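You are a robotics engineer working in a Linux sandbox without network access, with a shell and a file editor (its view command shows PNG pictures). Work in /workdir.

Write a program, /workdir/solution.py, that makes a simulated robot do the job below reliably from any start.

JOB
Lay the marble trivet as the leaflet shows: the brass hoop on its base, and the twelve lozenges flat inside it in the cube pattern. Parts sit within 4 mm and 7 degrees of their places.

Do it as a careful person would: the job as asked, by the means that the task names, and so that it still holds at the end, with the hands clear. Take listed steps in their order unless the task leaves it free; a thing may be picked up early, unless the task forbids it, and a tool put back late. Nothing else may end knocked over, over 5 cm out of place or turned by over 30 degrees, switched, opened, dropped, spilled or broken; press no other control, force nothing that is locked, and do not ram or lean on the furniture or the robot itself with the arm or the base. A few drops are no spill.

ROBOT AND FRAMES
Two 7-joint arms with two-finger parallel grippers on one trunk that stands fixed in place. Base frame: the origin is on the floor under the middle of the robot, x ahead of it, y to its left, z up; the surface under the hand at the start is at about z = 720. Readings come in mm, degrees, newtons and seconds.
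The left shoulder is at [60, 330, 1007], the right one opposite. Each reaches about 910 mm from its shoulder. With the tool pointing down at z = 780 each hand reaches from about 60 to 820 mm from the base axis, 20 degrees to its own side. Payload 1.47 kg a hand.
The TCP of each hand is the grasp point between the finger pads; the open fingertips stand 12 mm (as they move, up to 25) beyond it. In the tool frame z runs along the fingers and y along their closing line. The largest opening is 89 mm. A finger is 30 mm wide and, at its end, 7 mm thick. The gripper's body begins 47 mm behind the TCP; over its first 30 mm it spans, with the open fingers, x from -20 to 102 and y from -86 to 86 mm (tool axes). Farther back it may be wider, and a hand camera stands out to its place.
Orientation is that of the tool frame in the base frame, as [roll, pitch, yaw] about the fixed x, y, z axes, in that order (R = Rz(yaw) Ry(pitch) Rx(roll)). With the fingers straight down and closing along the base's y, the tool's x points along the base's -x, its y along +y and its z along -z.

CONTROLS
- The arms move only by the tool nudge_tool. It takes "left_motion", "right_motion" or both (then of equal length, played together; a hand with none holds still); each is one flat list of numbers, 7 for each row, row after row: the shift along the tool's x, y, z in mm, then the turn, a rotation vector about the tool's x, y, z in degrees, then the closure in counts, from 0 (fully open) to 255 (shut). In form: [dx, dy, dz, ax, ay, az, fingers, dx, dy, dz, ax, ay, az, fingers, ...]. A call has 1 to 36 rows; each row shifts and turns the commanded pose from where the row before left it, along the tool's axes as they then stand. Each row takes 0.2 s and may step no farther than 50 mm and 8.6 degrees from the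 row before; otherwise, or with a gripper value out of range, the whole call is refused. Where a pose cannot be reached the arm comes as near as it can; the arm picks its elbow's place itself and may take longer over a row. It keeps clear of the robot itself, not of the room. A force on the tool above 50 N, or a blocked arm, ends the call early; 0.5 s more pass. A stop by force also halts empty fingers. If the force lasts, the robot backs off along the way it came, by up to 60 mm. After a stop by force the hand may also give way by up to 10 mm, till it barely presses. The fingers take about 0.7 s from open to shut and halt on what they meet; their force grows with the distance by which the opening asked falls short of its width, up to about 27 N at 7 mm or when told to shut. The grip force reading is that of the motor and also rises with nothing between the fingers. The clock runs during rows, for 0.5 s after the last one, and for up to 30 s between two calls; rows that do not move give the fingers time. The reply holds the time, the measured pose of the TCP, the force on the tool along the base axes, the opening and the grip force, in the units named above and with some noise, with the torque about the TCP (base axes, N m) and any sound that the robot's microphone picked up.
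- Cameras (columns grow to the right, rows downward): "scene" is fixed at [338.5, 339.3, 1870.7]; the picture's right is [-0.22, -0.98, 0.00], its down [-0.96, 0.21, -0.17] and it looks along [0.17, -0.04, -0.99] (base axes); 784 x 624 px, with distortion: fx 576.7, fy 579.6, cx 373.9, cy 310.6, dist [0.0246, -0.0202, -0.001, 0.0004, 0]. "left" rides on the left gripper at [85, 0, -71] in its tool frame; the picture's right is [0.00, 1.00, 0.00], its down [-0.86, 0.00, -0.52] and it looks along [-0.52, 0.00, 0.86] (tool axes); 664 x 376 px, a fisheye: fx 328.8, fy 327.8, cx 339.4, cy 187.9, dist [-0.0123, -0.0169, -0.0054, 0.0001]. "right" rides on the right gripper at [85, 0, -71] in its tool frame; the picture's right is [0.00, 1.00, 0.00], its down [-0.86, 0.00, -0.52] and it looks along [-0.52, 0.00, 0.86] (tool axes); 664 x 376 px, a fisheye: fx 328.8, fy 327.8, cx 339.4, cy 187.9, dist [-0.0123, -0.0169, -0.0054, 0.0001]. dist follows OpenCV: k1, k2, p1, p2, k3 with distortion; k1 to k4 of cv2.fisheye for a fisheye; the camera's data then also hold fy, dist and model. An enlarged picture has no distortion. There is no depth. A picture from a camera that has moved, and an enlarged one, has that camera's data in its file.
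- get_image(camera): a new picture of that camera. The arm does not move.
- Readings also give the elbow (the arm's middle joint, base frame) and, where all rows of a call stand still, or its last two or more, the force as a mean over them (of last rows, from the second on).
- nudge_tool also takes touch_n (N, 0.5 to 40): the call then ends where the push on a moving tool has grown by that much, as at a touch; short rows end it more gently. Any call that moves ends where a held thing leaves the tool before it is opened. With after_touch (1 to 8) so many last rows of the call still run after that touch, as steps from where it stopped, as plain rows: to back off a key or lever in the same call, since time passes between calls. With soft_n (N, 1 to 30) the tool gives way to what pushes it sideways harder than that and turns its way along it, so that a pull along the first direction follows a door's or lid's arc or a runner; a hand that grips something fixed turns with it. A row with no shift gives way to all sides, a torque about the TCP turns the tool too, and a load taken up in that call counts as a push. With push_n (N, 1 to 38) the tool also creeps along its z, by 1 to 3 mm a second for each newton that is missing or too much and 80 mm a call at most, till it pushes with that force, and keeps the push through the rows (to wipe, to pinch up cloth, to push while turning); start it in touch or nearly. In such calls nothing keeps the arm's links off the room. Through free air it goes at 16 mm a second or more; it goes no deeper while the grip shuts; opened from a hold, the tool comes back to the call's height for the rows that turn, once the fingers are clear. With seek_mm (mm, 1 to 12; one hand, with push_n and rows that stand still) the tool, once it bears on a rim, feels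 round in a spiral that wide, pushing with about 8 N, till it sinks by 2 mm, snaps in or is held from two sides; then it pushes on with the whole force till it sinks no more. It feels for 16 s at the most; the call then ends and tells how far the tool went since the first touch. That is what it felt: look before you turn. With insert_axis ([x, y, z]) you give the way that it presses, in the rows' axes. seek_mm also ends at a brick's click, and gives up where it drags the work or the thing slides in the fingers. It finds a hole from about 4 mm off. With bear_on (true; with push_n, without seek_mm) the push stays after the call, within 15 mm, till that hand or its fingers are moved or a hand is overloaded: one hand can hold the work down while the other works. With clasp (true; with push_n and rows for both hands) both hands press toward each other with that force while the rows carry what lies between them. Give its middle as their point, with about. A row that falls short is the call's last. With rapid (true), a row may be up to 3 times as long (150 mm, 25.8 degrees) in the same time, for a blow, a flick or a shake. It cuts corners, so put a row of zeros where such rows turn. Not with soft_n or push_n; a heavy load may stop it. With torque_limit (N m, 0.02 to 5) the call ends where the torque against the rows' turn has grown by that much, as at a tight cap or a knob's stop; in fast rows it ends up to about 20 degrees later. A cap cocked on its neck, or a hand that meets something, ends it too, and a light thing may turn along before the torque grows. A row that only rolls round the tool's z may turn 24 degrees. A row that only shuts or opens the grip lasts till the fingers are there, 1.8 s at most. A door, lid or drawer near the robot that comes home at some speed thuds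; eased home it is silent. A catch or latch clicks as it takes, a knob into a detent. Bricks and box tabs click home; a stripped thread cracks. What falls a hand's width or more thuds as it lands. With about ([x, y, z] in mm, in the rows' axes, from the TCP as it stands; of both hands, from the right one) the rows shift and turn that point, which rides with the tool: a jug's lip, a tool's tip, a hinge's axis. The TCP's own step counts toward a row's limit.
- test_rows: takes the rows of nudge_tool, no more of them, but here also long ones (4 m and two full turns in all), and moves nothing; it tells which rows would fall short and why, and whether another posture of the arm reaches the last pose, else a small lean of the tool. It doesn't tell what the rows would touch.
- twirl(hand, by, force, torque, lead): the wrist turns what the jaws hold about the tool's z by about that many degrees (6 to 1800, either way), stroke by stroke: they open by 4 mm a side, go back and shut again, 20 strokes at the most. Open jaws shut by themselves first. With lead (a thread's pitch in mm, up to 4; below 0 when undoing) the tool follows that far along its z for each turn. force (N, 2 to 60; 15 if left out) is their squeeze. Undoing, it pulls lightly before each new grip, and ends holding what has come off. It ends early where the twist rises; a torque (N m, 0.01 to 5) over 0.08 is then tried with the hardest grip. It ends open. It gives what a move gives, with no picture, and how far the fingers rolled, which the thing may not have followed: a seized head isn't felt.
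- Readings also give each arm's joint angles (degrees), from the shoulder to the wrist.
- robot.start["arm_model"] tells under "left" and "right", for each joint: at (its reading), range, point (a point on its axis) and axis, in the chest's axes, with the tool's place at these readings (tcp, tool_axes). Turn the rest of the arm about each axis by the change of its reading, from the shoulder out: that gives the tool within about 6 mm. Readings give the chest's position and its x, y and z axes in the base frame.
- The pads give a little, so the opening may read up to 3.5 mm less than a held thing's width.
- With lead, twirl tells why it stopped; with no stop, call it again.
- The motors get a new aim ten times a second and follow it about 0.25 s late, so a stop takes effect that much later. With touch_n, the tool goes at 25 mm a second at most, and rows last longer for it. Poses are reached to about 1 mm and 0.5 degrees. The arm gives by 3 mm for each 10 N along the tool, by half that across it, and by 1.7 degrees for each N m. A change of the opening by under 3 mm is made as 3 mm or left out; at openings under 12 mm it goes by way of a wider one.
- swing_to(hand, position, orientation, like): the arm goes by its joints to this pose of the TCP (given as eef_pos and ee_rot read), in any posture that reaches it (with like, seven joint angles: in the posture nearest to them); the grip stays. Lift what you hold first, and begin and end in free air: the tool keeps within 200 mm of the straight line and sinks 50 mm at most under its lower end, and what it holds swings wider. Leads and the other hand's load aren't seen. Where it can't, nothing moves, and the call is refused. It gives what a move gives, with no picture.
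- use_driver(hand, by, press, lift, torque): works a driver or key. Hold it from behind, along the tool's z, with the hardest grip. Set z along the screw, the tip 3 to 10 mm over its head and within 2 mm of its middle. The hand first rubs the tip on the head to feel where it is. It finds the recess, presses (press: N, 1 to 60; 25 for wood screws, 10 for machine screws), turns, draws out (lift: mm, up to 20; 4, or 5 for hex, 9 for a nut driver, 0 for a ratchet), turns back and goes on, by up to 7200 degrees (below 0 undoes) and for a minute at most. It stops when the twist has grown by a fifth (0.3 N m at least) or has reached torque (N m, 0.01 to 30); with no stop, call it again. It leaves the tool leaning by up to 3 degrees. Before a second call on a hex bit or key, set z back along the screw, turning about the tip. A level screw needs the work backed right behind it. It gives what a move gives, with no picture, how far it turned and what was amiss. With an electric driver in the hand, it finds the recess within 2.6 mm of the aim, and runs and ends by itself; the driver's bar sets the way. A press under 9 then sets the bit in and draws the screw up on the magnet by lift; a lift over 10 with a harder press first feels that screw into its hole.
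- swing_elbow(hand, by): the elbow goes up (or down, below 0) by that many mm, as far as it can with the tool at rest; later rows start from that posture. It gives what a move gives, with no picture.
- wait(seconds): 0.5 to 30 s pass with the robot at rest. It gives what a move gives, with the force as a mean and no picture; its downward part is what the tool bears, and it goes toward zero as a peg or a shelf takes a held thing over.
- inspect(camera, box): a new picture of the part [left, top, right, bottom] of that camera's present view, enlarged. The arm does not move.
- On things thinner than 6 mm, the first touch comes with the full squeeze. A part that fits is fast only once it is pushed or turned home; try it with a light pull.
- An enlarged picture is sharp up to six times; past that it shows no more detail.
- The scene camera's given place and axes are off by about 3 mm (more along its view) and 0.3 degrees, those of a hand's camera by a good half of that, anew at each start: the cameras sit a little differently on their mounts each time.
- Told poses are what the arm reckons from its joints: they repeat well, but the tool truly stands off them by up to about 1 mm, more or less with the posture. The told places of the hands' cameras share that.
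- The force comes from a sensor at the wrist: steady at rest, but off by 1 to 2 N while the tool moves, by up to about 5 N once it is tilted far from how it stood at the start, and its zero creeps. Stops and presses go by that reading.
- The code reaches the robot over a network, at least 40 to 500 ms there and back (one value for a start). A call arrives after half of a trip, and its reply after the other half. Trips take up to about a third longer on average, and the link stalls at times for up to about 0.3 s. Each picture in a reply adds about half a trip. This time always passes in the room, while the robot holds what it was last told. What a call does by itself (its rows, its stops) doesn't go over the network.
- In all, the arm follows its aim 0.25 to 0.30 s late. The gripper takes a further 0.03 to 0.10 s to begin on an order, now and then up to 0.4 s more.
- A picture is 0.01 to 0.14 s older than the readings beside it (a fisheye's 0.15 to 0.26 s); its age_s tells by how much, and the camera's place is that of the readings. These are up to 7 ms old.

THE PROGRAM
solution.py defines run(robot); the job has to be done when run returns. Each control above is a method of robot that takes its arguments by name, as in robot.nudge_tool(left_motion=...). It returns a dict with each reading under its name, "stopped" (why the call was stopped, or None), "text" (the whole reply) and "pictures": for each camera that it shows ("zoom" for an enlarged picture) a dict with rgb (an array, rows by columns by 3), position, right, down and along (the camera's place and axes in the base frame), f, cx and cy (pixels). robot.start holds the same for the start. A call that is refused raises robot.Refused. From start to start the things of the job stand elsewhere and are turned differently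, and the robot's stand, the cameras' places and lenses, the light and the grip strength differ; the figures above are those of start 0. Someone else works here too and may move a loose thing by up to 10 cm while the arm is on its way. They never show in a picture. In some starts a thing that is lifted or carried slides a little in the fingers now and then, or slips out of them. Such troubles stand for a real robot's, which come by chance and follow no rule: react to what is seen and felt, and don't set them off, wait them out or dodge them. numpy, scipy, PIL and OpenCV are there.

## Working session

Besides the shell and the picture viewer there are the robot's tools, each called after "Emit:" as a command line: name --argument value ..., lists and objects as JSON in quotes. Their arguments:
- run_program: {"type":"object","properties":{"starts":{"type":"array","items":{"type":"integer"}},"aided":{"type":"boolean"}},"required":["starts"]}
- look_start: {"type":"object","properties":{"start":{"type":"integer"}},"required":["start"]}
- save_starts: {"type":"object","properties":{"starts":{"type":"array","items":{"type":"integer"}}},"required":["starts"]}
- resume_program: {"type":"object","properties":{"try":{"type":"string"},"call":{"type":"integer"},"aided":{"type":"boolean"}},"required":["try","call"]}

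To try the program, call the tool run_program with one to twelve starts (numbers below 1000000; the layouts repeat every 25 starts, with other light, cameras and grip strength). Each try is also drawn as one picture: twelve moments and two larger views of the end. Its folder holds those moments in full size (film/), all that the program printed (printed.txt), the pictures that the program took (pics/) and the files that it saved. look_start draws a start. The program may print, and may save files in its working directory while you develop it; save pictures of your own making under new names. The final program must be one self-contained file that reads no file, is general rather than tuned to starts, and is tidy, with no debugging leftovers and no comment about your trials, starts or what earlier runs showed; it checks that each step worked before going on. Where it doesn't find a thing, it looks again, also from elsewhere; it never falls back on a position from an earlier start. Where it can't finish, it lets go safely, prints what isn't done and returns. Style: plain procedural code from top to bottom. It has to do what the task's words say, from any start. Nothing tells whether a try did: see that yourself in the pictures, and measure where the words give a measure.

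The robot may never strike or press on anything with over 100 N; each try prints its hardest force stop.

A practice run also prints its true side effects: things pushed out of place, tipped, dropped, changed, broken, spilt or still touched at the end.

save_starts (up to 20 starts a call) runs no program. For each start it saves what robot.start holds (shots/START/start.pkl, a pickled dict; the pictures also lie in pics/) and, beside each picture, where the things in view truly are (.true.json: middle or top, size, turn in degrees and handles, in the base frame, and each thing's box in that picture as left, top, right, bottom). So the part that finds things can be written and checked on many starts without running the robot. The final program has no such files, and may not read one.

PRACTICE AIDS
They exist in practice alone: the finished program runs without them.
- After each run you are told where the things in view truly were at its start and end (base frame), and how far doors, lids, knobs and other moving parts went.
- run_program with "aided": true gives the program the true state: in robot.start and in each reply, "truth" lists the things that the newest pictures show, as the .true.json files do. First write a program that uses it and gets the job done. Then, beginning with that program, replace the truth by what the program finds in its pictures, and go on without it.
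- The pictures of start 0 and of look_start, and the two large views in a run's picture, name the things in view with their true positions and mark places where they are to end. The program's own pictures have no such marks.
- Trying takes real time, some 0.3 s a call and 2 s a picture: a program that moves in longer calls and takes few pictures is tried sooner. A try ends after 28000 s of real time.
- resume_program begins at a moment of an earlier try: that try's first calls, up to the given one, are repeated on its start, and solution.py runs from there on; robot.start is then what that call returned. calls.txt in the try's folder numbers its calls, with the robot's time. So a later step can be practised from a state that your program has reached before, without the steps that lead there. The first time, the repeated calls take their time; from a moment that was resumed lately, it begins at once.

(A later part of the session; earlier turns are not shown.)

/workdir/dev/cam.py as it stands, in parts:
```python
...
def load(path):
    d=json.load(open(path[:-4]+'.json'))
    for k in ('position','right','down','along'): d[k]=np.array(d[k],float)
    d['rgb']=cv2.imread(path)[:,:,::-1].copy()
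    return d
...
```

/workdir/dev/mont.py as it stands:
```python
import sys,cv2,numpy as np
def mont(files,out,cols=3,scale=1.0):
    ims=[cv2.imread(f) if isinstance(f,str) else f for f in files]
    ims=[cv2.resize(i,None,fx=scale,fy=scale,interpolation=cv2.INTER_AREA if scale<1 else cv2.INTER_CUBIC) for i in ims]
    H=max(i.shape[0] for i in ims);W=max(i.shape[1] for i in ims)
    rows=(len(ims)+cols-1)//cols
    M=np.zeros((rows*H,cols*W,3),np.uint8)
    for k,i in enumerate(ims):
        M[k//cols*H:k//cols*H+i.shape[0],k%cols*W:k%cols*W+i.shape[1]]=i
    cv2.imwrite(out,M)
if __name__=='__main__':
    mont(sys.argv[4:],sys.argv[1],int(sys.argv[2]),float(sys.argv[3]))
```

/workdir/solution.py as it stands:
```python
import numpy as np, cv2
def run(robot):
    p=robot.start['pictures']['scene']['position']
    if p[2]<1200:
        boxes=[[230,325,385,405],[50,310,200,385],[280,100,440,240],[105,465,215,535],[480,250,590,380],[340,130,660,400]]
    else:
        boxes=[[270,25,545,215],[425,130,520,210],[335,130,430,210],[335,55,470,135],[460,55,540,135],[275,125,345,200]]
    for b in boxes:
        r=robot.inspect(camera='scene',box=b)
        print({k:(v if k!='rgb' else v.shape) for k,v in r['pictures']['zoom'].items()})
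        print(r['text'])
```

View /workdir/dev/a.png

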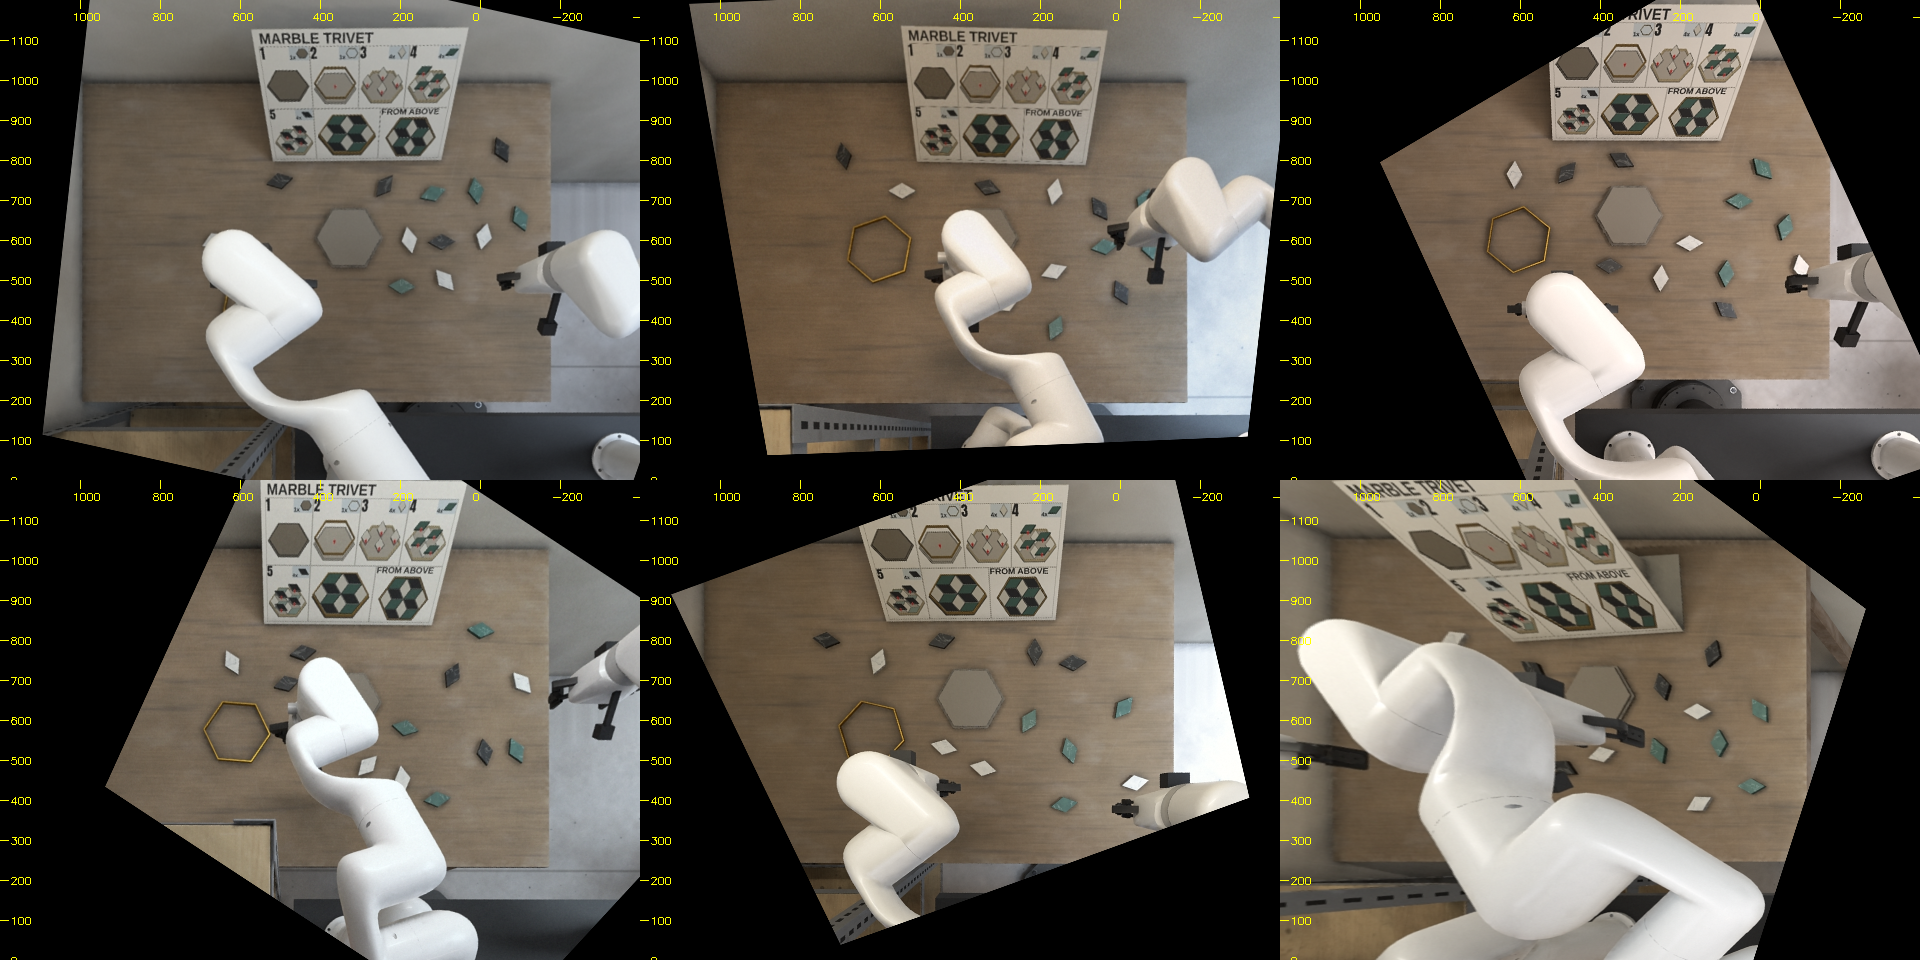

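```bash
cd /workdir; cat > dev/lib0.py <<'E'
import numpy as np, cv2
from scipy.spatial.transform import Rotation as Rot
np.set_printoptions(precision=2,suppress=True,linewidth=200)
S={}
def pose(r,h='left'):
    return np.array(r[h+'_eef_pos'],float),Rot.from_euler('xyz',r[h+'_ee_rot'],degrees=True).as_matrix()
def down(yaw):
    "tool x (camera side) at azimuth yaw"
    c,s=np.cos(np.radians(yaw)),np.sin(np.radians(yaw))
    return np.array([[c,s,0],[s,-c,0],[0,0,-1.]])
def rows_to(p0,R0,p,R,g,step=45,turn=8):
    w=Rot.from_matrix(R0.T@R).as_rotvec()
    n=int(max(1,np.ceil(np.linalg.norm(p-p0)/step),np.ceil(np.degrees(np.linalg.norm(w))/turn)))
    out=[]
    for i in range(n):
        Ri=R0@Rot.from_rotvec(w*i/n).as_matrix()
        out+=list(Ri.T@(p-p0)/n)+list(np.degrees(w)/n)+[g]
    return [float(v) for v in out]
def show(r,h='left',tag=''):
    p,R=pose(r,h)
    print(tag,'t',r['time_s'],p,'yaw %.2f'%np.degrees(np.arctan2(R[1,0],R[0,0])),'z',np.degrees(R[:2,2]),'F',r[h+'_wrist_force'],'gap',r[h+'_finger_gap'],r[h+'_grip_force'],'q',r[h+'_joint angles'],r[h+'_elbow'],r['stopped'])
def go(robot,p,R,g,h='left',tag='',step=45,**kw):
    p0,R0=pose(S['r'],h)
    r=robot.nudge_tool(**{h+'_motion':rows_to(p0,R0,np.array(p,float),R,g,step)},**kw)
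    S['r']=r; show(r,h,tag); return r
E
cat dev/lib0.py > solution.py; cat >> solution.py <<'E'
def run(robot):
    S['r']=robot.start
    r=go(robot,[400,-400,1050],down(180),0,'right')
    print(r['text']); print(r.keys(), r['pictures'].keys())
    r=go(robot,[560,330,880],down(180),0)
    r=robot.inspect(camera='left',box=[190,20,490,260])
    r=go(robot,[560,330,880],down(180),0,tag='again')
    r=go(robot,[605,330,830],down(150),0)
    r=go(robot,[605,330,830],down(210),0)
    r=go(robot,[605,330,830],down(270),0)
    r=robot.inspect(camera='left',box=[150,20,530,320])
    r=go(robot,[450,350,770],down(270),0)
    for k in range(3):
        r=robot.nudge_tool(left_motion=[0,0,0,0,0,0,0]);show(r,tag='still')
    for k in range(3):
        r=robot.nudge_tool(left_motion=[0.2,0,0,0,0,0,0]);show(r,tag='0.2');S['r']=r
    for g in [0,60,100,130,155,200,255]:
        r=go(robot,[450,350,752],down(270),g)
        r=robot.nudge_tool(left_motion=[0,0,0,0,0,0,g]*4);S['r']=r
        r=go(robot,[450,350,725],down(270),g,step=1.5,touch_n=2,tag='touch %d'%g)
        r=robot.wait(seconds=0.5);show(r,tag='  w');S['r']=r
    print(r['text'])
E
```

```text
(no output)
```

Emit:
run_program --starts '[0]'

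```text
start 0: the program crashed; ended at 22 s after 18 calls; force stops 0; side effects: none; picture: runs/005_start0/film.png
truly, at the start (base frame, mm): brass hoop middle [416.0, 569.0, 726.0], turned 109.0 degrees; marble lozenge middle [654.0, -98.0, 725.0], turned -159.0 degrees; marble lozenge middle [500.0, 91.0, 725.0], turned 40.0 degrees; marble lozenge middle [825.0, -52.0, 725.0], turned 25.0 degrees; marble lozenge middle [484.0, 198.0, 725.0], turned 87.0 degrees; marble lozenge middle [599.0, 179.0, 725.0], turned 11.0 degrees; marble lozenge middle [747.0, 503.0, 725.0], turned -76.0 degrees; marble lozenge middle [608.0, -7.0, 725.0], turned -14.0 degrees; marble lozenge middle [735.0, 241.0, 725.0], turned -38.0 degrees; marble lozenge middle [715.0, 120.0, 725.0], turned -71.0 degrees; marble lozenge middle [598.0, 664.0, 725.0], turned -65.0 degrees; marble lozenge middle [595.0, 98.0, 725.0], turned -89.0 degrees; marble lozenge middle [723.0, 13.0, 725.0], turned -172.0 degrees; trivet base middle [605.0, 330.0, 726.0], turned -90.0 degrees
truly, at the end (base frame, mm): brass hoop middle [416.0, 569.0, 726.0], turned 109.0 degrees; marble lozenge middle [654.0, -98.0, 725.0], turned -159.0 degrees; marble lozenge middle [500.0, 91.0, 725.0], turned 40.0 degrees; marble lozenge middle [825.0, -52.0, 725.0], turned 25.0 degrees; marble lozenge middle [484.0, 198.0, 725.0], turned 87.0 degrees; marble lozenge middle [599.0, 179.0, 725.0], turned 11.0 degrees; marble lozenge middle [747.0, 503.0, 725.0], turned -76.0 degrees; marble lozenge middle [608.0, -7.0, 725.0], turned -14.0 degrees; marble lozenge middle [735.0, 241.0, 725.0], turned -38.0 degrees; marble lozenge middle [715.0, 120.0, 725.0], turned -71.0 degrees; marble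 lozenge middle [598.0, 664.0, 725.0], turned -65.0 degrees; marble lozenge middle [595.0, 98.0, 725.0], turned -89.0 degrees; marble lozenge middle [723.0, 13.0, 725.0], turned -172.0 degrees; trivet base middle [605.0, 330.0, 726.0], turned -90.0 degrees; leaflet middle [895.0, 310.0, 853.0], turned -90.0 degrees
1] gap 88.8 0.2 q [-136.5, -34.7, 130.3, 107.3, 32.6, 53.7, 128.1] [228.9, 224.8, 1228.9] None
 t 11.3 [604.6 330.8 830. ] yaw -149.80 z [0.22 0.01] F [-0.1, 0.1, -0.1] gap 88.8 0.0 q [-122.1, -53.1, 107.4, 105.7, 56.1, 66.7, 175.3] [232.0, 150.0, 1171.0] None
 t 12.5 [605.1 329.9 829.8] yaw -141.00 z [0.11 0.34] F [0.4, 0.6, 0.0] gap 88.8 0.0 q [-120.1, -91.0, 79.3, 103.2, 88.4, 100.3, 175.7] [252.1, 101.8, 1010.9] None
 t 13.6 [604.5 329.6 829.9] yaw -141.10 z [0.16 0.13] F [0.2, 0.2, -0.1] gap 88.8 0.0 q [-120.0, -90.9, 79.4, 103.4, 88.4, 100.3, 175.5] [250.9, 102.0, 1012.0] None
still t 14.5 [604.5 329.6 829.9] yaw -141.10 z [0.16 0.13] F [0.1, 0.3, 0.0] gap 88.8 0.0 q [-120.0, -90.9, 79.4, 103.4, 88.4, 100.3, 175.5] [250.9, 102.0, 1012.0] None
still t 15.4 [604.5 329.6 829.9] yaw -141.10 z [0.16 0.13] F [0.1, 0.0, -0.1] gap 88.8 0.0 q [-120.0, -90.9, 79.4, 103.4, 88.4, 100.3, 175.5] [250.9, 102.0, 1012.0] None
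still t 16.3 [604.5 329.6 829.9] yaw -141.10 z [0.16 0.13] F [-0.1, 0.2, 0.1] gap 88.8 0.0 q [-120.0, -90.9, 79.4, 103.4, 88.4, 100.3, 175.5] [250.9, 102.0, 1012.0] None
0.2 t 17.2 [604.5 329.6 829.9] yaw -141.10 z [0.16 0.13] F [0.0, 0.3, 0.1] gap 88.8 0.0 q [-120.0, -90.9, 79.4, 103.4, 88.4, 100.3, 175.5] [250.9, 102.0, 1012.0] None
0.2 t 18.1 [604.5 329.6 829.9] yaw -141.10 z [0.16 0.13] F [0.0, 0.2, 0.0] gap 88.8 0.1 q [-120.0, -90.9, 79.4, 103.4, 88.4, 100.3, 175.5] [250.9, 102.0, 1012.0] None
0.2 t 19.0 [604.5 329.6 829.9] yaw -141.10 z [0.16 0.13] F [0.1, 0.2, 0.0] gap 88.8 0.1 q [-120.0, -90.9, 79.4, 103.4, 88.4, 100.3, 175.5] [250.9, 102.0, 1012.0] None
 t 19.9 [604.5 329.6 829.9] yaw -141.10 z [0.16 0.13] F [0.2, 0.2, 0.0] gap 88.8 0.0 q [-120.0, -90.9, 79.4, 103.4, 88.4, 100.3, 175.5] [250.9, 102.0, 1012.0] None
Traceback (most recent call last):
  File "solution.py", line 45, in run
    r=go(robot,[450,350,725],down(270),g,step=1.5,touch_n=2,tag='touch %d'%g)
  File "solution.py", line 24, in go
    r=robot.nudge_tool(**{h+'_motion':rows_to(p0,R0,np.array(p,float),R,g,step)},**kw)
Refused: motion must be a list of 7 to 252 entries
```

```bash
cd /workdir; head -c 2500 runs/005_start0/printed.txt; ls runs/005_start0/pics; cat runs/005_start0/calls.txt | head -20
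```

```text
 t 2.5 [ 399.7 -400.  1049.7] yaw -179.90 z [-0.   0.2] F [-0.1, 0.3, -0.3] gap 88.8 0.0 q [30.4, -31.9, -32.6, 127.4, -16.6, 80.6, -175.5] [-27.0, -414.1, 1278.9] None
time_s: 2.5
left_eef_pos: [435.8, 470.4, 1065.9]
left_ee_rot: [-180.0, 0.0, 180.0]
left_wrist_force: [0.2, 0.4, -0.4]
left_wrist_torque: [-0.06, 0.02, 0.0]
left_finger_gap: 88.8
left_grip_force: 0.1
left_joint angles: [-74.4, -22.9, 44.3, 115.9, 16.0, 81.2, 145.0]
left_elbow: [74.0, 244.1, 1292.1]
right_eef_pos: [399.7, -400.0, 1049.7]
right_ee_rot: [179.8, 0.0, -179.9]
right_wrist_force: [-0.1, 0.3, -0.3]
right_wrist_torque: [-0.02, -0.01, -0.01]
right_finger_gap: 88.8
right_grip_force: 0.0
right_joint angles: [30.4, -31.9, -32.6, 127.4, -16.6, 80.6, -175.5]
right_elbow: [-27.0, -414.1, 1278.9]
right joints allow a turn about the tool's z of: [360.0, -60.0]
chest position: [0.1, 0.2, 1007.0]
chest axes: [[1.0, 0.0, -0.0001], [0.0, 1.0, -0.0002], [0.0001, 0.0002, 1.0]]
dict_keys(['stopped', 'text', 'time_s', 'left_eef_pos', 'left_ee_rot', 'left_wrist_force', 'left_wrist_torque', 'left_finger_gap', 'left_grip_force', 'left_joint angles', 'left_elbow', 'right_eef_pos', 'right_ee_rot', 'right_wrist_force', 'right_wrist_torque', 'right_finger_gap', 'right_grip_force', 'right_joint angles', 'right_elbow', "right joints allow a turn about the tool's z of", 'chest position', 'chest axes', 'pictures']) dict_keys([])
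 t 5.6 [559.6 330.7 880.6] yaw -179.90 z [0.1 0.2] F [0.0, 0.1, -0.2] gap 88.8 0.0 q [-119.2, -25.6, 113.5, 116.7, 28.4, 55.8, 159.9] [173.1, 226.0, 1261.9] None
again t 7.6 [560.2 328.7 879.4] yaw -179.90 z [ 0.  -0.3] F [0.0, 0.5, 0.0] gap 88.8 0.0 q [-119.6, -25.8, 114.0, 116.5, 29.0, 56.0, 159.6] [174.2, 225.9, 1262.0] None
 t 9.1 [605.4 330.  829.7] yaw 149.70 z [-0.31  0.07] F [0.1, 0.2, -0.1] gap 88.8 0.2 q [-136.5, -34.7, 130.3, 107.3, 32.6, 53.7, 128.1] [228.9, 224.8, 1228.9] None
 t 11.3 [604.6 330.8 830. ] yaw -149.80 z [0.22 0.01] F [-0.1, 0.1, -0.1] gap 88.8 0.0 q [-122.1, -53.1, 107.4, 105.7, 56.1, 66.7, 175.3] [232.0, 150.0, 1171.0] None
 t 12.5 [605.1 329.9 829.8] yaw -141.00 z [0.11 0.34] F [0.4, 0.6, 0.0] gap 88.8 0.0 q [-120.1, -91.0, 79.3, 103.2, 88.4, 100.3, 175.7] [252.1, 101.8, 1010.9] None
 t 13.6 [604.5 329.6 829.9] yaw -141.10 z [0.16 0.13] F [0.2, 0.2, -0.1] gap 88.8 0.0 q [-120.0, -90.9, 79.4, 103.4, 88.4, 100.3, 175.5] [250.9, 102.0, 1012.0] None
still t 14.5 [604.5 329.6 829.9] yaw -141.10 z [0.16 0.13] F [0.1, 0.3, 0.0] gap 88.8 0.0 q [-120.0, -90.9, 79.4,000_left.json
000_left.png
000_right.json
000_right.png
000_scene.json
000_scene.png
004_zoom.json
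004_zoom.png
010_zoom.json
010_zoom.png
1 2.5 s nudge_tool
2 5.6 s nudge_tool
3 5.8 s inspect
4 7.6 s nudge_tool
5 9.1 s nudge_tool
6 11.3 s nudge_tool
7 12.5 s nudge_tool
8 12.6 s inspect
9 13.6 s nudge_tool
10 14.5 s nudge_tool
11 15.4 s nudge_tool
12 16.3 s nudge_tool
13 17.2 s nudge_tool
14 18.1 s nudge_tool
15 19.0 s nudge_tool
16 19.9 s nudge_tool
17 21.4 s nudge_tool
```

```bash
cd /workdir; python3 dev/mont.py dev/a.png 2 1 runs/005_start0/pics/*zoom.png; cat runs/005_start0/pics/*zoom.json
```

```text
{"position": [474.7, 330.5, 950.6], "right": [-0.0017, 1.0, 0.0034], "down": [0.8545, -0.0004, 0.5195], "along": [0.5195, 0.0037, -0.8545], "f": 601.2, "cx": 330.3, "cy": 445.6, "age_s": 0.239}{"position": [538.4, 275.5, 899.9], "right": [-0.627, 0.7791, 0.0013], "down": [0.6652, 0.5344, 0.5216], "along": [0.4056, 0.3279, -0.8533], "f": 444.8, "cx": 330.3, "cy": 369.1, "age_s": 0.253}
```

View /workdir/dev/a.png

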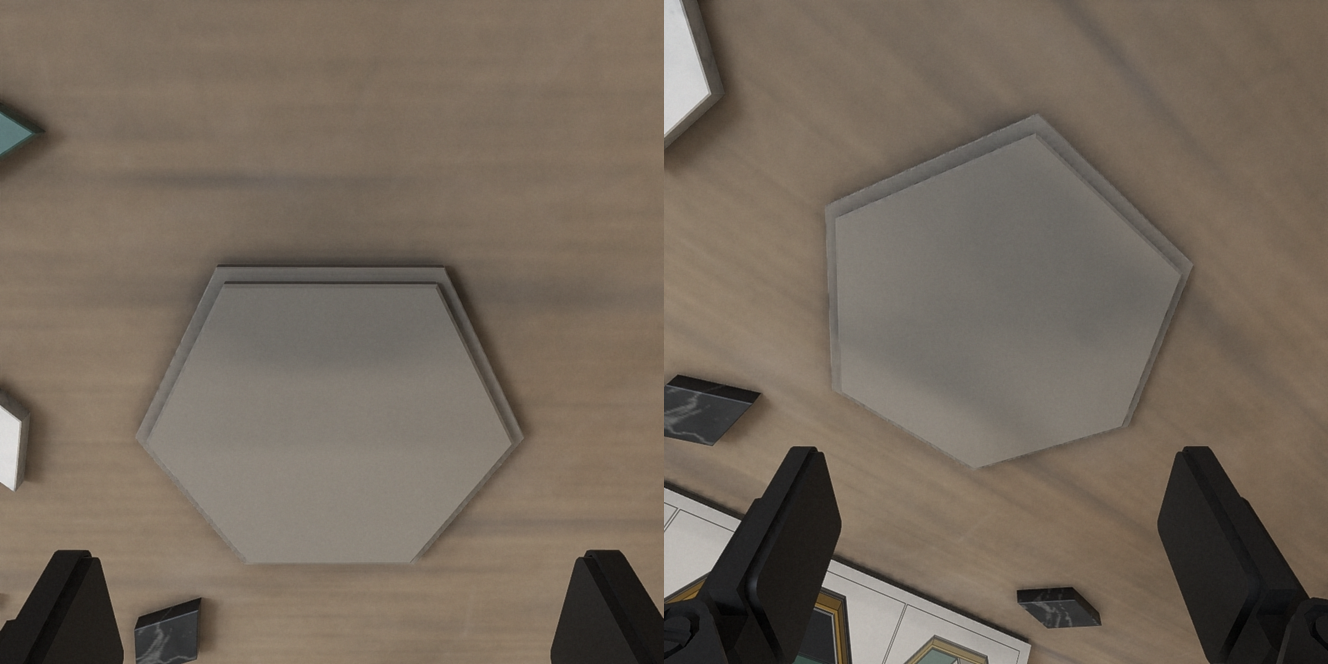

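```bash
cd /workdir; cat >> dev/lib0.py <<'E'
def go(robot,p,R,g,h='left',tag='',step=45,hold=0,quiet=False,**kw):
    p0,R0=S.get(h) or pose(S['r'],h)
    p=np.array(p,float)
    r=robot.nudge_tool(**{h+'_motion':rows_to(p0,R0,p,R,g,step)+[0,0,0,0,0,0,g]*hold},**kw)
    S['r']=r; S[h]=(p,R) if not r['stopped'] else pose(r,h)
    if not quiet: show(r,h,tag)
    return r
def brief(r,tag=''):
    p,R=pose(r)
    print(tag,r['time_s'],p,'yaw %.2f'%np.degrees(np.arctan2(R[1,0],R[0,0])),np.degrees(R[:2,2]),'F',r['left_wrist_force'],'gap',r['left_finger_gap'],r['left_grip_force'],r['stopped'])
E
cat dev/lib0.py > solution.py; cat >> solution.py <<'E'
def run(robot):
    S['r']=robot.start
    r=go(robot,[400,-400,1050],down(180),0,'right')
    r=go(robot,[450,350,800],down(120),0)
    for k in range(2):
        r=robot.wait(seconds=0.5);brief(r,'wait')
    for k in range(1,7):
        r=go(robot,[450+.2*k,350,800],down(120),0,quiet=True);brief(r,'+.2x')
    for k in range(1,7):
        r=go(robot,[451.2-.2*k,350,800],down(120),0,quiet=True);brief(r,'-.2x')
    for k in range(1,5):
        r=go(robot,[450,350+.3*k,800],down(120+.2*k),0,quiet=True);brief(r,'+.3y')
    for k in range(3):
        r=go(robot,[450,350,820],down(120),0,quiet=True);brief(r,'up')
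        r=go(robot,[450,350,800],down(120),0,quiet=True);brief(r,'dn')
    for g in [0,100,140,160,200,255]:
        r=go(robot,[450,350,752],down(120),g,hold=4,quiet=True);brief(r,'above')
        r=go(robot,[450,350,725],down(120),g,step=1,touch_n=2,quiet=True);brief(r,'touch %d'%g)
        r=robot.wait(seconds=0.5);brief(r,'  w')
    print(r['text'])
    r=go(robot,[450,350,780],down(120),0)
    for yaw in (180,120,60,0):
        c,s=np.cos(np.radians(yaw)),np.sin(np.radians(yaw))
        r=go(robot,[605-30*c,330-30*s,820],down(yaw),0,hold=2)
        robot.inspect(camera='left',box=[150,0,530,376])
    for yaw in (0,60,120,180):
        c,s=np.cos(np.radians(yaw)),np.sin(np.radians(yaw))
        r=go(robot,[500-20*c,91-20*s,775],down(yaw),0,hold=2)
        robot.inspect(camera='left',box=[260,60,420,220])
    for yaw in (180,120,60):
        c,s=np.cos(np.radians(yaw)),np.sin(np.radians(yaw))
        r=go(robot,[416-30*c,560-30*s,820],down(yaw),0,hold=2)
        robot.inspect(camera='left',box=[150,0,530,376])
E
```

```text
(no output)
```

Emit:
run_program --starts '[0]'

```text
start 0: the program crashed; ended at 29 s after 28 calls; force stops 0; side effects: none; picture: runs/006_start0/film.png
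truly, at the start (base frame, mm): brass hoop middle [416.0, 569.0, 726.0], turned 109.0 degrees; marble lozenge middle [654.0, -98.0, 725.0], turned -159.0 degrees; marble lozenge middle [500.0, 91.0, 725.0], turned 40.0 degrees; marble lozenge middle [825.0, -52.0, 725.0], turned 25.0 degrees; marble lozenge middle [484.0, 198.0, 725.0], turned 87.0 degrees; marble lozenge middle [599.0, 179.0, 725.0], turned 11.0 degrees; marble lozenge middle [747.0, 503.0, 725.0], turned -76.0 degrees; marble lozenge middle [608.0, -7.0, 725.0], turned -14.0 degrees; marble lozenge middle [735.0, 241.0, 725.0], turned -38.0 degrees; marble lozenge middle [715.0, 120.0, 725.0], turned -71.0 degrees; marble lozenge middle [598.0, 664.0, 725.0], turned -65.0 degrees; marble lozenge middle [595.0, 98.0, 725.0], turned -89.0 degrees; marble lozenge middle [723.0, 13.0, 725.0], turned -172.0 degrees; trivet base middle [605.0, 330.0, 726.0], turned -90.0 degrees
truly, at the end (base frame, mm): brass hoop middle [416.0, 569.0, 726.0], turned 109.0 degrees; marble lozenge middle [654.0, -98.0, 725.0], turned -159.0 degrees; marble lozenge middle [500.0, 91.0, 725.0], turned 40.0 degrees; marble lozenge middle [825.0, -52.0, 725.0], turned 25.0 degrees; marble lozenge middle [484.0, 198.0, 725.0], turned 87.0 degrees; marble lozenge middle [599.0, 179.0, 725.0], turned 11.0 degrees; marble lozenge middle [747.0, 503.0, 725.0], turned -76.0 degrees; marble lozenge middle [608.0, -7.0, 725.0], turned -14.0 degrees; marble lozenge middle [735.0, 241.0, 725.0], turned -38.0 degrees; marble lozenge middle [715.0, 120.0, 725.0], turned -71.0 degrees; marble lozenge middle [598.0, 664.0, 725.0], turned -65.0 degrees; marble lozenge middle [595.0, 98.0, 725.0], turned -89.0 degrees; marble lozenge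 middle [723.0, 13.0, 725.0], turned -172.0 degrees; trivet base middle [605.0, 330.0, 726.0], turned -90.0 degrees; leaflet middle [895.0, 310.0, 853.0], turned -90.0 degrees
3.5 [450.9 349.6 800.3] yaw 120.20 [-0.17 -0.1 ] F [0.2, 0.5, -0.2] gap 88.8 0.0 None
-.2x 14.4 [450.9 349.6 800.3] yaw 120.20 [-0.17 -0.1 ] F [0.0, 0.5, -0.1] gap 88.8 0.1 None
-.2x 15.3 [450.9 349.6 800.3] yaw 120.20 [-0.17 -0.1 ] F [0.1, 0.3, 0.0] gap 88.8 0.1 None
-.2x 16.2 [450.9 349.6 800.3] yaw 120.20 [-0.17 -0.1 ] F [0.0, 0.3, 0.0] gap 88.8 0.0 None
-.2x 17.1 [449.8 350.1 800. ] yaw 120.20 [-0.17 -0.1 ] F [0.1, 0.3, -0.1] gap 88.8 0.0 None
-.2x 18.0 [449.9 350.1 800.1] yaw 120.20 [-0.17 -0.1 ] F [0.2, 0.2, 0.1] gap 88.8 0.0 None
+.3y 18.9 [449.9 350.1 800.1] yaw 120.20 [-0.17 -0.1 ] F [0.3, 0.3, -0.1] gap 88.8 0.0 None
+.3y 19.8 [449.9 350.1 800.1] yaw 120.20 [-0.17 -0.1 ] F [0.2, 0.2, 0.0] gap 88.8 0.0 None
+.3y 20.6 [450.  351.2 800.2] yaw 120.70 [-0.17 -0.1 ] F [0.2, 0.2, 0.0] gap 88.8 0.0 None
+.3y 21.6 [449.9 351.2 800.2] yaw 120.70 [-0.17 -0.1 ] F [0.3, 0.2, 0.1] gap 88.8 0.0 None
up 22.4 [449.7 350.3 820.3] yaw 120.00 [-0.05  0.09] F [0.1, 0.3, 0.1] gap 88.8 0.0 None
dn 23.3 [450.3 350.2 800.9] yaw 119.90 [-0.05  0.09] F [0.4, 0.3, 0.1] gap 88.8 0.1 None
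up 24.2 [450.  349.6 820. ] yaw 119.90 [-0.05  0.09] F [0.0, 0.0, -0.2] gap 88.8 0.1 None
dn 25.1 [449.7 349.5 800.9] yaw 119.80 [-0.01  0.22] F [-0.2, 0.0, 0.0] gap 88.8 0.0 None
up 26.0 [449.8 350.2 820.7] yaw 120.00 [-0.05  0.09] F [0.1, 0.1, -0.1] gap 88.8 0.2 None
dn 27.1 [449.2 352.  802. ] yaw 120.00 [-0.14  0.04] F [0.3, 0.3, 0.0] gap 88.8 0.1 stopped in row 1 (left hand): the arm was blocked (forearm on something outside); the commanded pose is now the measured one
above 28.4 [451.5 351.8 800.7] yaw 119.10 [0.55 1.68] F [0.7, -0.2, 0.1] gap 88.8 0.1 stopped in row 2 (left hand): the arm was blocked; the commanded pose is now the measured one
Traceback (most recent call last):
  File "solution.py", line 53, in run
    r=go(robot,[450,350,725],down(120),g,step=1,touch_n=2,quiet=True);brief(r,'touch %d'%g)
  File "solution.py", line 29, in go
    r=robot.nudge_tool(**{h+'_motion':rows_to(p0,R0,p,R,g,step)+[0,0,0,0,0,0,g]*hold},**kw)
Refused: motion must be a list of 7 to 252 entries
```

```bash
cd /workdir; head -c 3600 runs/006_start0/printed.txt; python3 dev/mont.py dev/a.png 4 0.7 runs/006_start0/pics/*zoom.png
```

```text
 t 2.5 [ 399.7 -400.  1049.7] yaw -179.90 z [-0.   0.2] F [-0.1, 0.3, -0.3] gap 88.8 0.0 q [30.4, -31.9, -32.6, 127.4, -16.6, 80.6, -175.5] [-27.0, -414.1, 1278.9] None
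 t 4.9 [450.  349.5 800.3] yaw 120.00 z [-0.26 -0.15] F [0.1, 0.9, -0.2] gap 88.8 0.0 q [-60.9, 5.8, 57.1, 144.8, -8.9, 32.6, 123.7] [127.1, 359.0, 1295.9] None
wait 6.0 [449.9 350.  800.4] yaw 120.20 [-0.17 -0.1 ] F [0.1, 0.2, 0.0] gap 88.8 0.1 None
wait 7.2 [449.9 349.9 800.4] yaw 120.20 [-0.17 -0.1 ] F [0.1, 0.3, -0.1] gap 88.8 0.0 None
+.2x 8.1 [449.9 349.9 800.4] yaw 120.20 [-0.17 -0.1 ] F [0.3, 0.4, -0.2] gap 88.8 0.0 None
+.2x 9.0 [449.9 349.9 800.4] yaw 120.20 [-0.17 -0.1 ] F [0.1, 0.2, 0.0] gap 88.8 0.0 None
+.2x 9.9 [451.  349.7 800.3] yaw 120.20 [-0.17 -0.1 ] F [0.0, 0.3, -0.1] gap 88.8 0.1 None
+.2x 10.8 [450.9 349.6 800.2] yaw 120.20 [-0.17 -0.1 ] F [0.1, 0.3, -0.3] gap 88.8 0.0 None
+.2x 11.7 [450.8 350.1 800.3] yaw 120.30 [-0.17 -0.1 ] F [0.0, 0.5, -0.3] gap 88.8 0.0 None
+.2x 12.6 [450.9 349.6 800.3] yaw 120.20 [-0.17 -0.1 ] F [0.1, 0.3, -0.2] gap 88.8 0.0 None
-.2x 13.5 [450.9 349.6 800.3] yaw 120.20 [-0.17 -0.1 ] F [0.2, 0.5, -0.2] gap 88.8 0.0 None
-.2x 14.4 [450.9 349.6 800.3] yaw 120.20 [-0.17 -0.1 ] F [0.0, 0.5, -0.1] gap 88.8 0.1 None
-.2x 15.3 [450.9 349.6 800.3] yaw 120.20 [-0.17 -0.1 ] F [0.1, 0.3, 0.0] gap 88.8 0.1 None
-.2x 16.2 [450.9 349.6 800.3] yaw 120.20 [-0.17 -0.1 ] F [0.0, 0.3, 0.0] gap 88.8 0.0 None
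-.2x 17.1 [449.8 350.1 800. ] yaw 120.20 [-0.17 -0.1 ] F [0.1, 0.3, -0.1] gap 88.8 0.0 None
-.2x 18.0 [449.9 350.1 800.1] yaw 120.20 [-0.17 -0.1 ] F [0.2, 0.2, 0.1] gap 88.8 0.0 None
+.3y 18.9 [449.9 350.1 800.1] yaw 120.20 [-0.17 -0.1 ] F [0.3, 0.3, -0.1] gap 88.8 0.0 None
+.3y 19.8 [449.9 350.1 800.1] yaw 120.20 [-0.17 -0.1 ] F [0.2, 0.2, 0.0] gap 88.8 0.0 None
+.3y 20.6 [450.  351.2 800.2] yaw 120.70 [-0.17 -0.1 ] F [0.2, 0.2, 0.0] gap 88.8 0.0 None
+.3y 21.6 [449.9 351.2 800.2] yaw 120.70 [-0.17 -0.1 ] F [0.3, 0.2, 0.1] gap 88.8 0.0 None
up 22.4 [449.7 350.3 820.3] yaw 120.00 [-0.05  0.09] F [0.1, 0.3, 0.1] gap 88.8 0.0 None
dn 23.3 [450.3 350.2 800.9] yaw 119.90 [-0.05  0.09] F [0.4, 0.3, 0.1] gap 88.8 0.1 None
up 24.2 [450.  349.6 820. ] yaw 119.90 [-0.05  0.09] F [0.0, 0.0, -0.2] gap 88.8 0.1 None
dn 25.1 [449.7 349.5 800.9] yaw 119.80 [-0.01  0.22] F [-0.2, 0.0, 0.0] gap 88.8 0.0 None
up 26.0 [449.8 350.2 820.7] yaw 120.00 [-0.05  0.09] F [0.1, 0.1, -0.1] gap 88.8 0.2 None
dn 27.1 [449.2 352.  802. ] yaw 120.00 [-0.14  0.04] F [0.3, 0.3, 0.0] gap 88.8 0.1 stopped in row 1 (left hand): the arm was blocked (forearm on something outside); the commanded pose is now the measured one
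above 28.4 [451.5 351.8 800.7] yaw 119.10 [0.55 1.68] F [0.7, -0.2, 0.1] gap 88.8 0.1 stopped in row 2 (left hand): the arm was blocked; the commanded pose is now the measured one
Traceback (most recent call last):
  File "solution.py", line 53, in run
    r=go(robot,[450,350,725],down(120),g,step=1,touch_n=2,quiet=True);brief(r,'touch %d'%g)
  File "solution.py", line 29, in go
    r=robot.nudge_tool(**{h+'_motion':rows_to(p0,R0,p,R,g,step)+[0,0,0,0,0,0,g]*hold},**kw)
Refused: motion must be a list of 7 to 252 entries[ WARN:0@0.010] global loadsave.cpp:275 findDecoder imread_('runs/006_start0/pics/*zoom.png'): can't open/read file: check file path/integrity
Traceback (most recent call last):
  File "/workdir/dev/mont.py", line 12, in <module>
    mont(sys.argv[4:],sys.argv[1],int(sys.argv[2]),float(sys.argv[3]))
    ~~~~^^^^^^^^^^^^^^^^^^^^^^^^^^^^^^^^^^^^^^^^^^^^^^^^^^^^^^^^^^^^^^
  File "/workdir/dev/mont.py", line 4, in mont
    ims=[cv2.resize(i,None,fx=scale,fy=scale,interpolation=cv2.INTER_AREA if scale<1 else cv2.INTER_CUBIC) for i in ims]
         ~~~~~~~~~~^^^^^^^^^^^^^^^^^^^^^^^^^^^^^^^^^^^^^^^^^^^^^^^^^^^^^^^^^^^^^^^^^^^^^^^^^^^^^^^^^^^^^^^
cv2.error: OpenCV(4.12.0) /io/opencv/modules/imgproc/src/resize.cpp:4208: error: (-215:Assertion failed) !ssize.empty() in function 'resize'
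```

```bash
cd /workdir; ls runs/006_start0/film
```

```text
00_0s.png
01_6s.png
02_6s.png
03_12s.png
04_12s.png
05_17s.png
06_17s.png
07_22s.png
08_22s.png
09_28s.png
10_28s.png
11_29s.png
```

View /workdir/runs/006_start0/film.png

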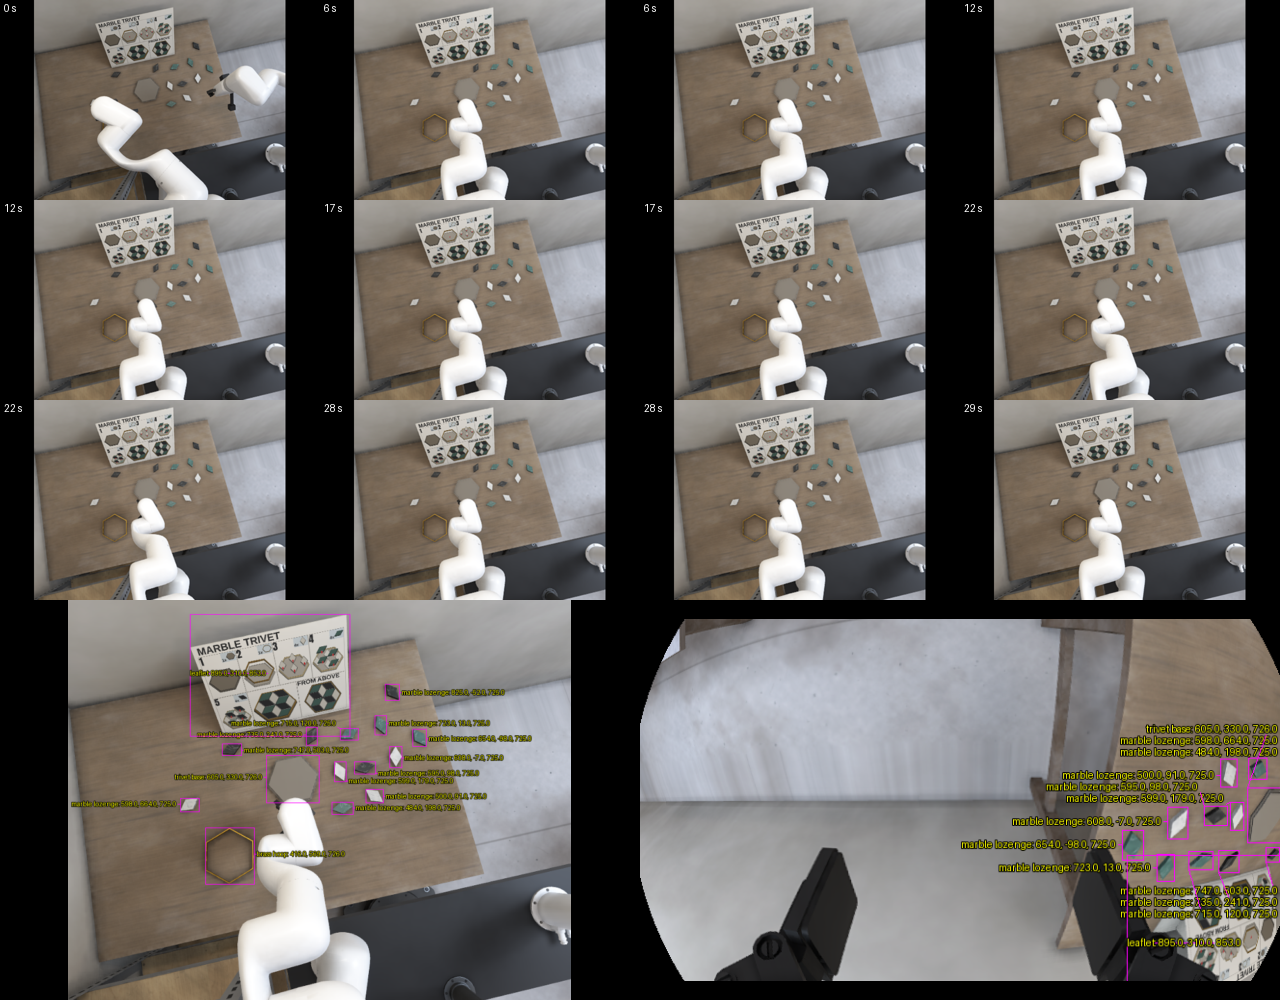

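```bash
cd /workdir; cat >> dev/lib0.py <<'E'
from scipy.optimize import least_squares
def fk(q,h='left'):
    m=S['model'][h]; R=np.eye(3); t=np.zeros(3); pts=[]
    for a,p,d in zip(m['axis'],m['point'],np.asarray(q)-m['at']):
        pts.append(R@p+t)
        Q=Rot.from_rotvec(np.array(a)/np.linalg.norm(a)*np.radians(d)).as_matrix()
        t=t+R@(p-Q@p); R=R@Q
    return R@m['tcp']+t+S['chest'],R@np.array(m['tool_axes']).T,np.array(pts)+S['chest']
def swivel(pts):
    u=pts[5]-pts[0];u/=np.linalg.norm(u)
    right=np.cross(u,[0,0,1.]);right/=np.linalg.norm(right);up=np.cross(right,u)
    e=pts[3]-pts[0]
    return np.degrees(np.arctan2(e@right,e@up))
def ik(p,R,psi=40,h='left'):
    rg=np.array(S['model'][h]['range'])
    az=np.degrees(np.arctan2(p[1]-330,p[0]-60)); yaw=np.degrees(np.arctan2(R[1,0],R[0,0]))
    j7=(yaw-az-25+180)%360-180
    q0=np.clip([-az+45,45,-50,100,40,60,j7],rg[:,0]+5,rg[:,1]-5)
    def f(q):
        a,B,pts=fk(q,h)
        return np.r_[a-p,np.degrees(Rot.from_matrix(B@R.T).as_rotvec())*5,(swivel(pts)-psi)*.1]
    s=least_squares(f,q0,bounds=(rg[:,0]+3,rg[:,1]-3))
    return s.x,np.linalg.norm(s.fun[:6])
def swing(robot,p,R,psi=40,tag='swing',quiet=False):
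    p=np.array(p,float);q,e=ik(p,R,psi)
    r=robot.swing_to(hand='left',position=[float(v) for v in p],orientation=[float(v) for v in Rot.from_matrix(R).as_euler('xyz',degrees=True)],like=[float(v) for v in q])
    S['r']=r;S['left']=(p,R)
    if not quiet: show(r,tag=tag+' %s %.1f'%(q.round(),e))
    return r
def init(r):
    S['r']=r;S['model']=r['arm_model'];S['chest']=np.array(r['chest position'])
E
cd dev; python3 - <<'E'
from lib0 import *
import pickle
init(pickle.load(open('../shots/0/start.pkl','rb')))
print(fk([-119.2, -25.6, 113.5, 116.7, 28.4, 55.8, 159.9])[:2], fk([-119.2, -25.6, 113.5, 116.7, 28.4, 55.8, 159.9])[2][3])
for p in [(605,330,765),(450,350,765),(280,100,765),(416,569,765),(644,670,765),(600,-50,765),(740,330,765),(770,330,765)]:
  for yaw in (180,90,0,-90):
    q,e=ik(np.array(p,float),down(yaw));print(p,yaw,q.round(),round(e,1),fk(q)[2][3].round())
E
cd ..; cat dev/lib0.py > solution.py; cat >> solution.py <<'E'
def run(robot):
    init(robot.start)
    r=go(robot,[400,-400,1050],down(180),0,'right')
    r=swing(robot,[550,330,950],down(150))
    print(r['text'][:400])
    r=swing(robot,[605,330,790],down(120))
    rng=np.random.default_rng(0)
    def err(r,p,R,tag):
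        a,B=pose(r);print(tag,p-[605,330,790],'err',a-p,np.degrees(Rot.from_matrix(B@R.T).as_rotvec()),r['left_elbow'],r['time_s'])
    for k in range(6):
        p=np.array([605,330,790.])+rng.uniform(-1,1,3);R=down(120+rng.uniform(-1,1))
        try:
            err(swing(robot,p,R,quiet=True),p,R,'swing')
        except robot.Refused as e: print(e)
    for k in range(8):
        p=np.array([605,330,790.])+rng.uniform(-1,1,3);R=down(120+rng.uniform(-1,1))
        err(go(robot,p,R,0,quiet=True),p,R,'nudge')
    for k in range(8):
        p=np.array([605,330,790.])+rng.uniform(-1,1,3);R=down(120+rng.uniform(-1,1))
        err(go(robot,p,R,0,quiet=True,hold=5),p,R,'hold')
    for k in range(8):
        p=np.array([605,330,790.])+rng.uniform(-1,1,3);R=down(120+rng.uniform(-1,1))
        err(go(robot,p,R,0,quiet=True,touch_n=5),p,R,'touch')
    for k in range(10):
        p=np.array([605,330,790.-2*k]);R=down(120)
        err(go(robot,p,R,0,quiet=True,touch_n=5),p,R,'desc')
    r=swing(robot,[480,350,790],down(120))
    for g in [0,100,140,160,200,255]:
        r=go(robot,[480,350,752],down(120),g,hold=4,quiet=True);brief(r,'above')
        r=go(robot,[480,350,725],down(120),g,step=1,touch_n=2,quiet=True);brief(r,'touch %d'%g)
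        r=robot.wait(seconds=0.5);brief(r,'  w')
    print(r['text'])
E
```

```text
(array([559.66, 331.16, 880.66]), array([[-1., -0.,  0.],
       [-0.,  1.,  0.],
       [-0.,  0., -1.]])) [ 172.99  226.56 1262.16]
(605, 330, 765) 180 [ 49.  50. -57. 107.  52.  54. 147.] 0.0 [ 251.  175. 1174.]
(605, 330, 765) 90 [ 49.  50. -57. 107.  52.  54.  57.] 0.0 [ 251.  175. 1174.]
(605, 330, 765) 0 [ 49.  50. -57. 107.  52.  54. -33.] 0.0 [ 251.  175. 1174.]
(605, 330, 765) -90 [  49.   50.  -57.  107.   52.   54. -123.] 0.0 [ 251.  175. 1174.]
(450, 350, 765) 180 [ 77.  41. -76. 141.  61.  47. 134.] 0.0 [ 157.  144. 1218.]
(450, 350, 765) 90 [ 77.  42. -76. 141.  61.  47.  44.] 0.0 [ 157.  144. 1218.]
(450, 350, 765) 0 [ 77.  41. -76. 141.  61.  47. -46.] 0.0 [ 157.  144. 1218.]
(450, 350, 765) -90 [  77.   41.  -76.  141.   61.   47. -136.] 0.0 [ 157.  144. 1218.]
(280, 100, 765) 180 [ 143.   28.  -87.  156.   54.   35. -172.] 0.1 [ -19.  205. 1265.]
(280, 100, 765) 90 [143.  40. -87. 154.  65.  45.  91.] 0.0 [ -61.  174. 1230.]
(280, 100, 765) 0 [143.  40. -87. 154.  65.  45.   1.] 0.0 [ -61.  174. 1230.]
(280, 100, 765) -90 [143.  40. -87. 154.  65.  45. -89.] 0.0 [ -61.  174. 1230.]
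(416, 569, 765) 180 [ 37.  43. -71. 133.  59.  48. 105.] 0.0 [ 259.  240. 1210.]
(416, 569, 765) 90 [ 37.  43. -71. 133.  59.  48.  15.] 0.0 [ 259.  240. 1210.]
(416, 569, 765) 0 [ 37.  43. -71. 133.  59.  48. -75.] 0.0 [ 259.  240. 1210.]
(416, 569, 765) -90 [  37.   43.  -71.  133.   59.   48. -165.] 0.0 [ 259.  240. 1210.]
(644, 670, 765) 180 [ -5.  65. -45.  66.  45.  66. 130.] 0.0 [ 337.  391. 1099.]
(644, 670, 765) 90 [ -5.  65. -45.  66.  45.  66.  40.] 0.0 [ 337.  391. 1099.]
(644, 670, 765) 0 [ -5.  65. -45.  66.  45.  66. -50.] 0.0 [ 337.  391. 1099.]
(644, 670, 765) -90 [  -5.   65.  -45.   66.   45.   66. -140.] 0.0 [ 337.  391. 1099.]
(600, -50, 765) 180 [  64.   62.  -47.   72.   46.   64. -166.] 0.0 [ 216.   99. 1112.]
(600, -50, 765) 90 [ 64.  62. -47.  72.  46.  64. 104.] 0.0 [ 216.   99. 1112.]
(600, -50, 765) 0 [ 64.  62. -47.  72.  46.  64.  14.] 0.0 [ 216.   99. 1112.]
(600, -50, 765) -90 [ 64.  62. -47.  72.  46.  64. -76.] 0.0 [ 216.   99. 1112.]
(740, 330, 765) 180 [ 24.  65. -45.  64.  44.  67. 161.] 0.0 [ 332.  247. 1095.]
(740, 330, 765) 90 [ 24.  65. -45.  64.  44.  67.  71.] 0.0 [ 332.  247. 1095.]
(740, 330, 765) 0 [ 24.  65. -45.  64.  44.  67. -19.] 0.0 [ 332.  247. 1095.]
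(740, 330, 765) -90 [  24.   65.  -45.   64.   44.   67. -109.] 0.0 [ 332.  247. 1095.]
(770, 330, 765) 180 [ 16.  73. -42.  45.  42.  73. 166.] 0.0 [ 349.  281. 1057.]
(770, 330, 765) 90 [ 16.  73. -42.  45.  42.  73.  76.] 0.0 [ 349.  282. 1057.]
(770, 330, 765) 0 [ 16.  73. -42.  45.  42.  73. -14.] 0.0 [ 349.  281. 1057.]
(770, 330, 765) -90 [  16.   73.  -42.   45.   42.   73. -104.] 0.0 [ 349.  281. 1057.]
```

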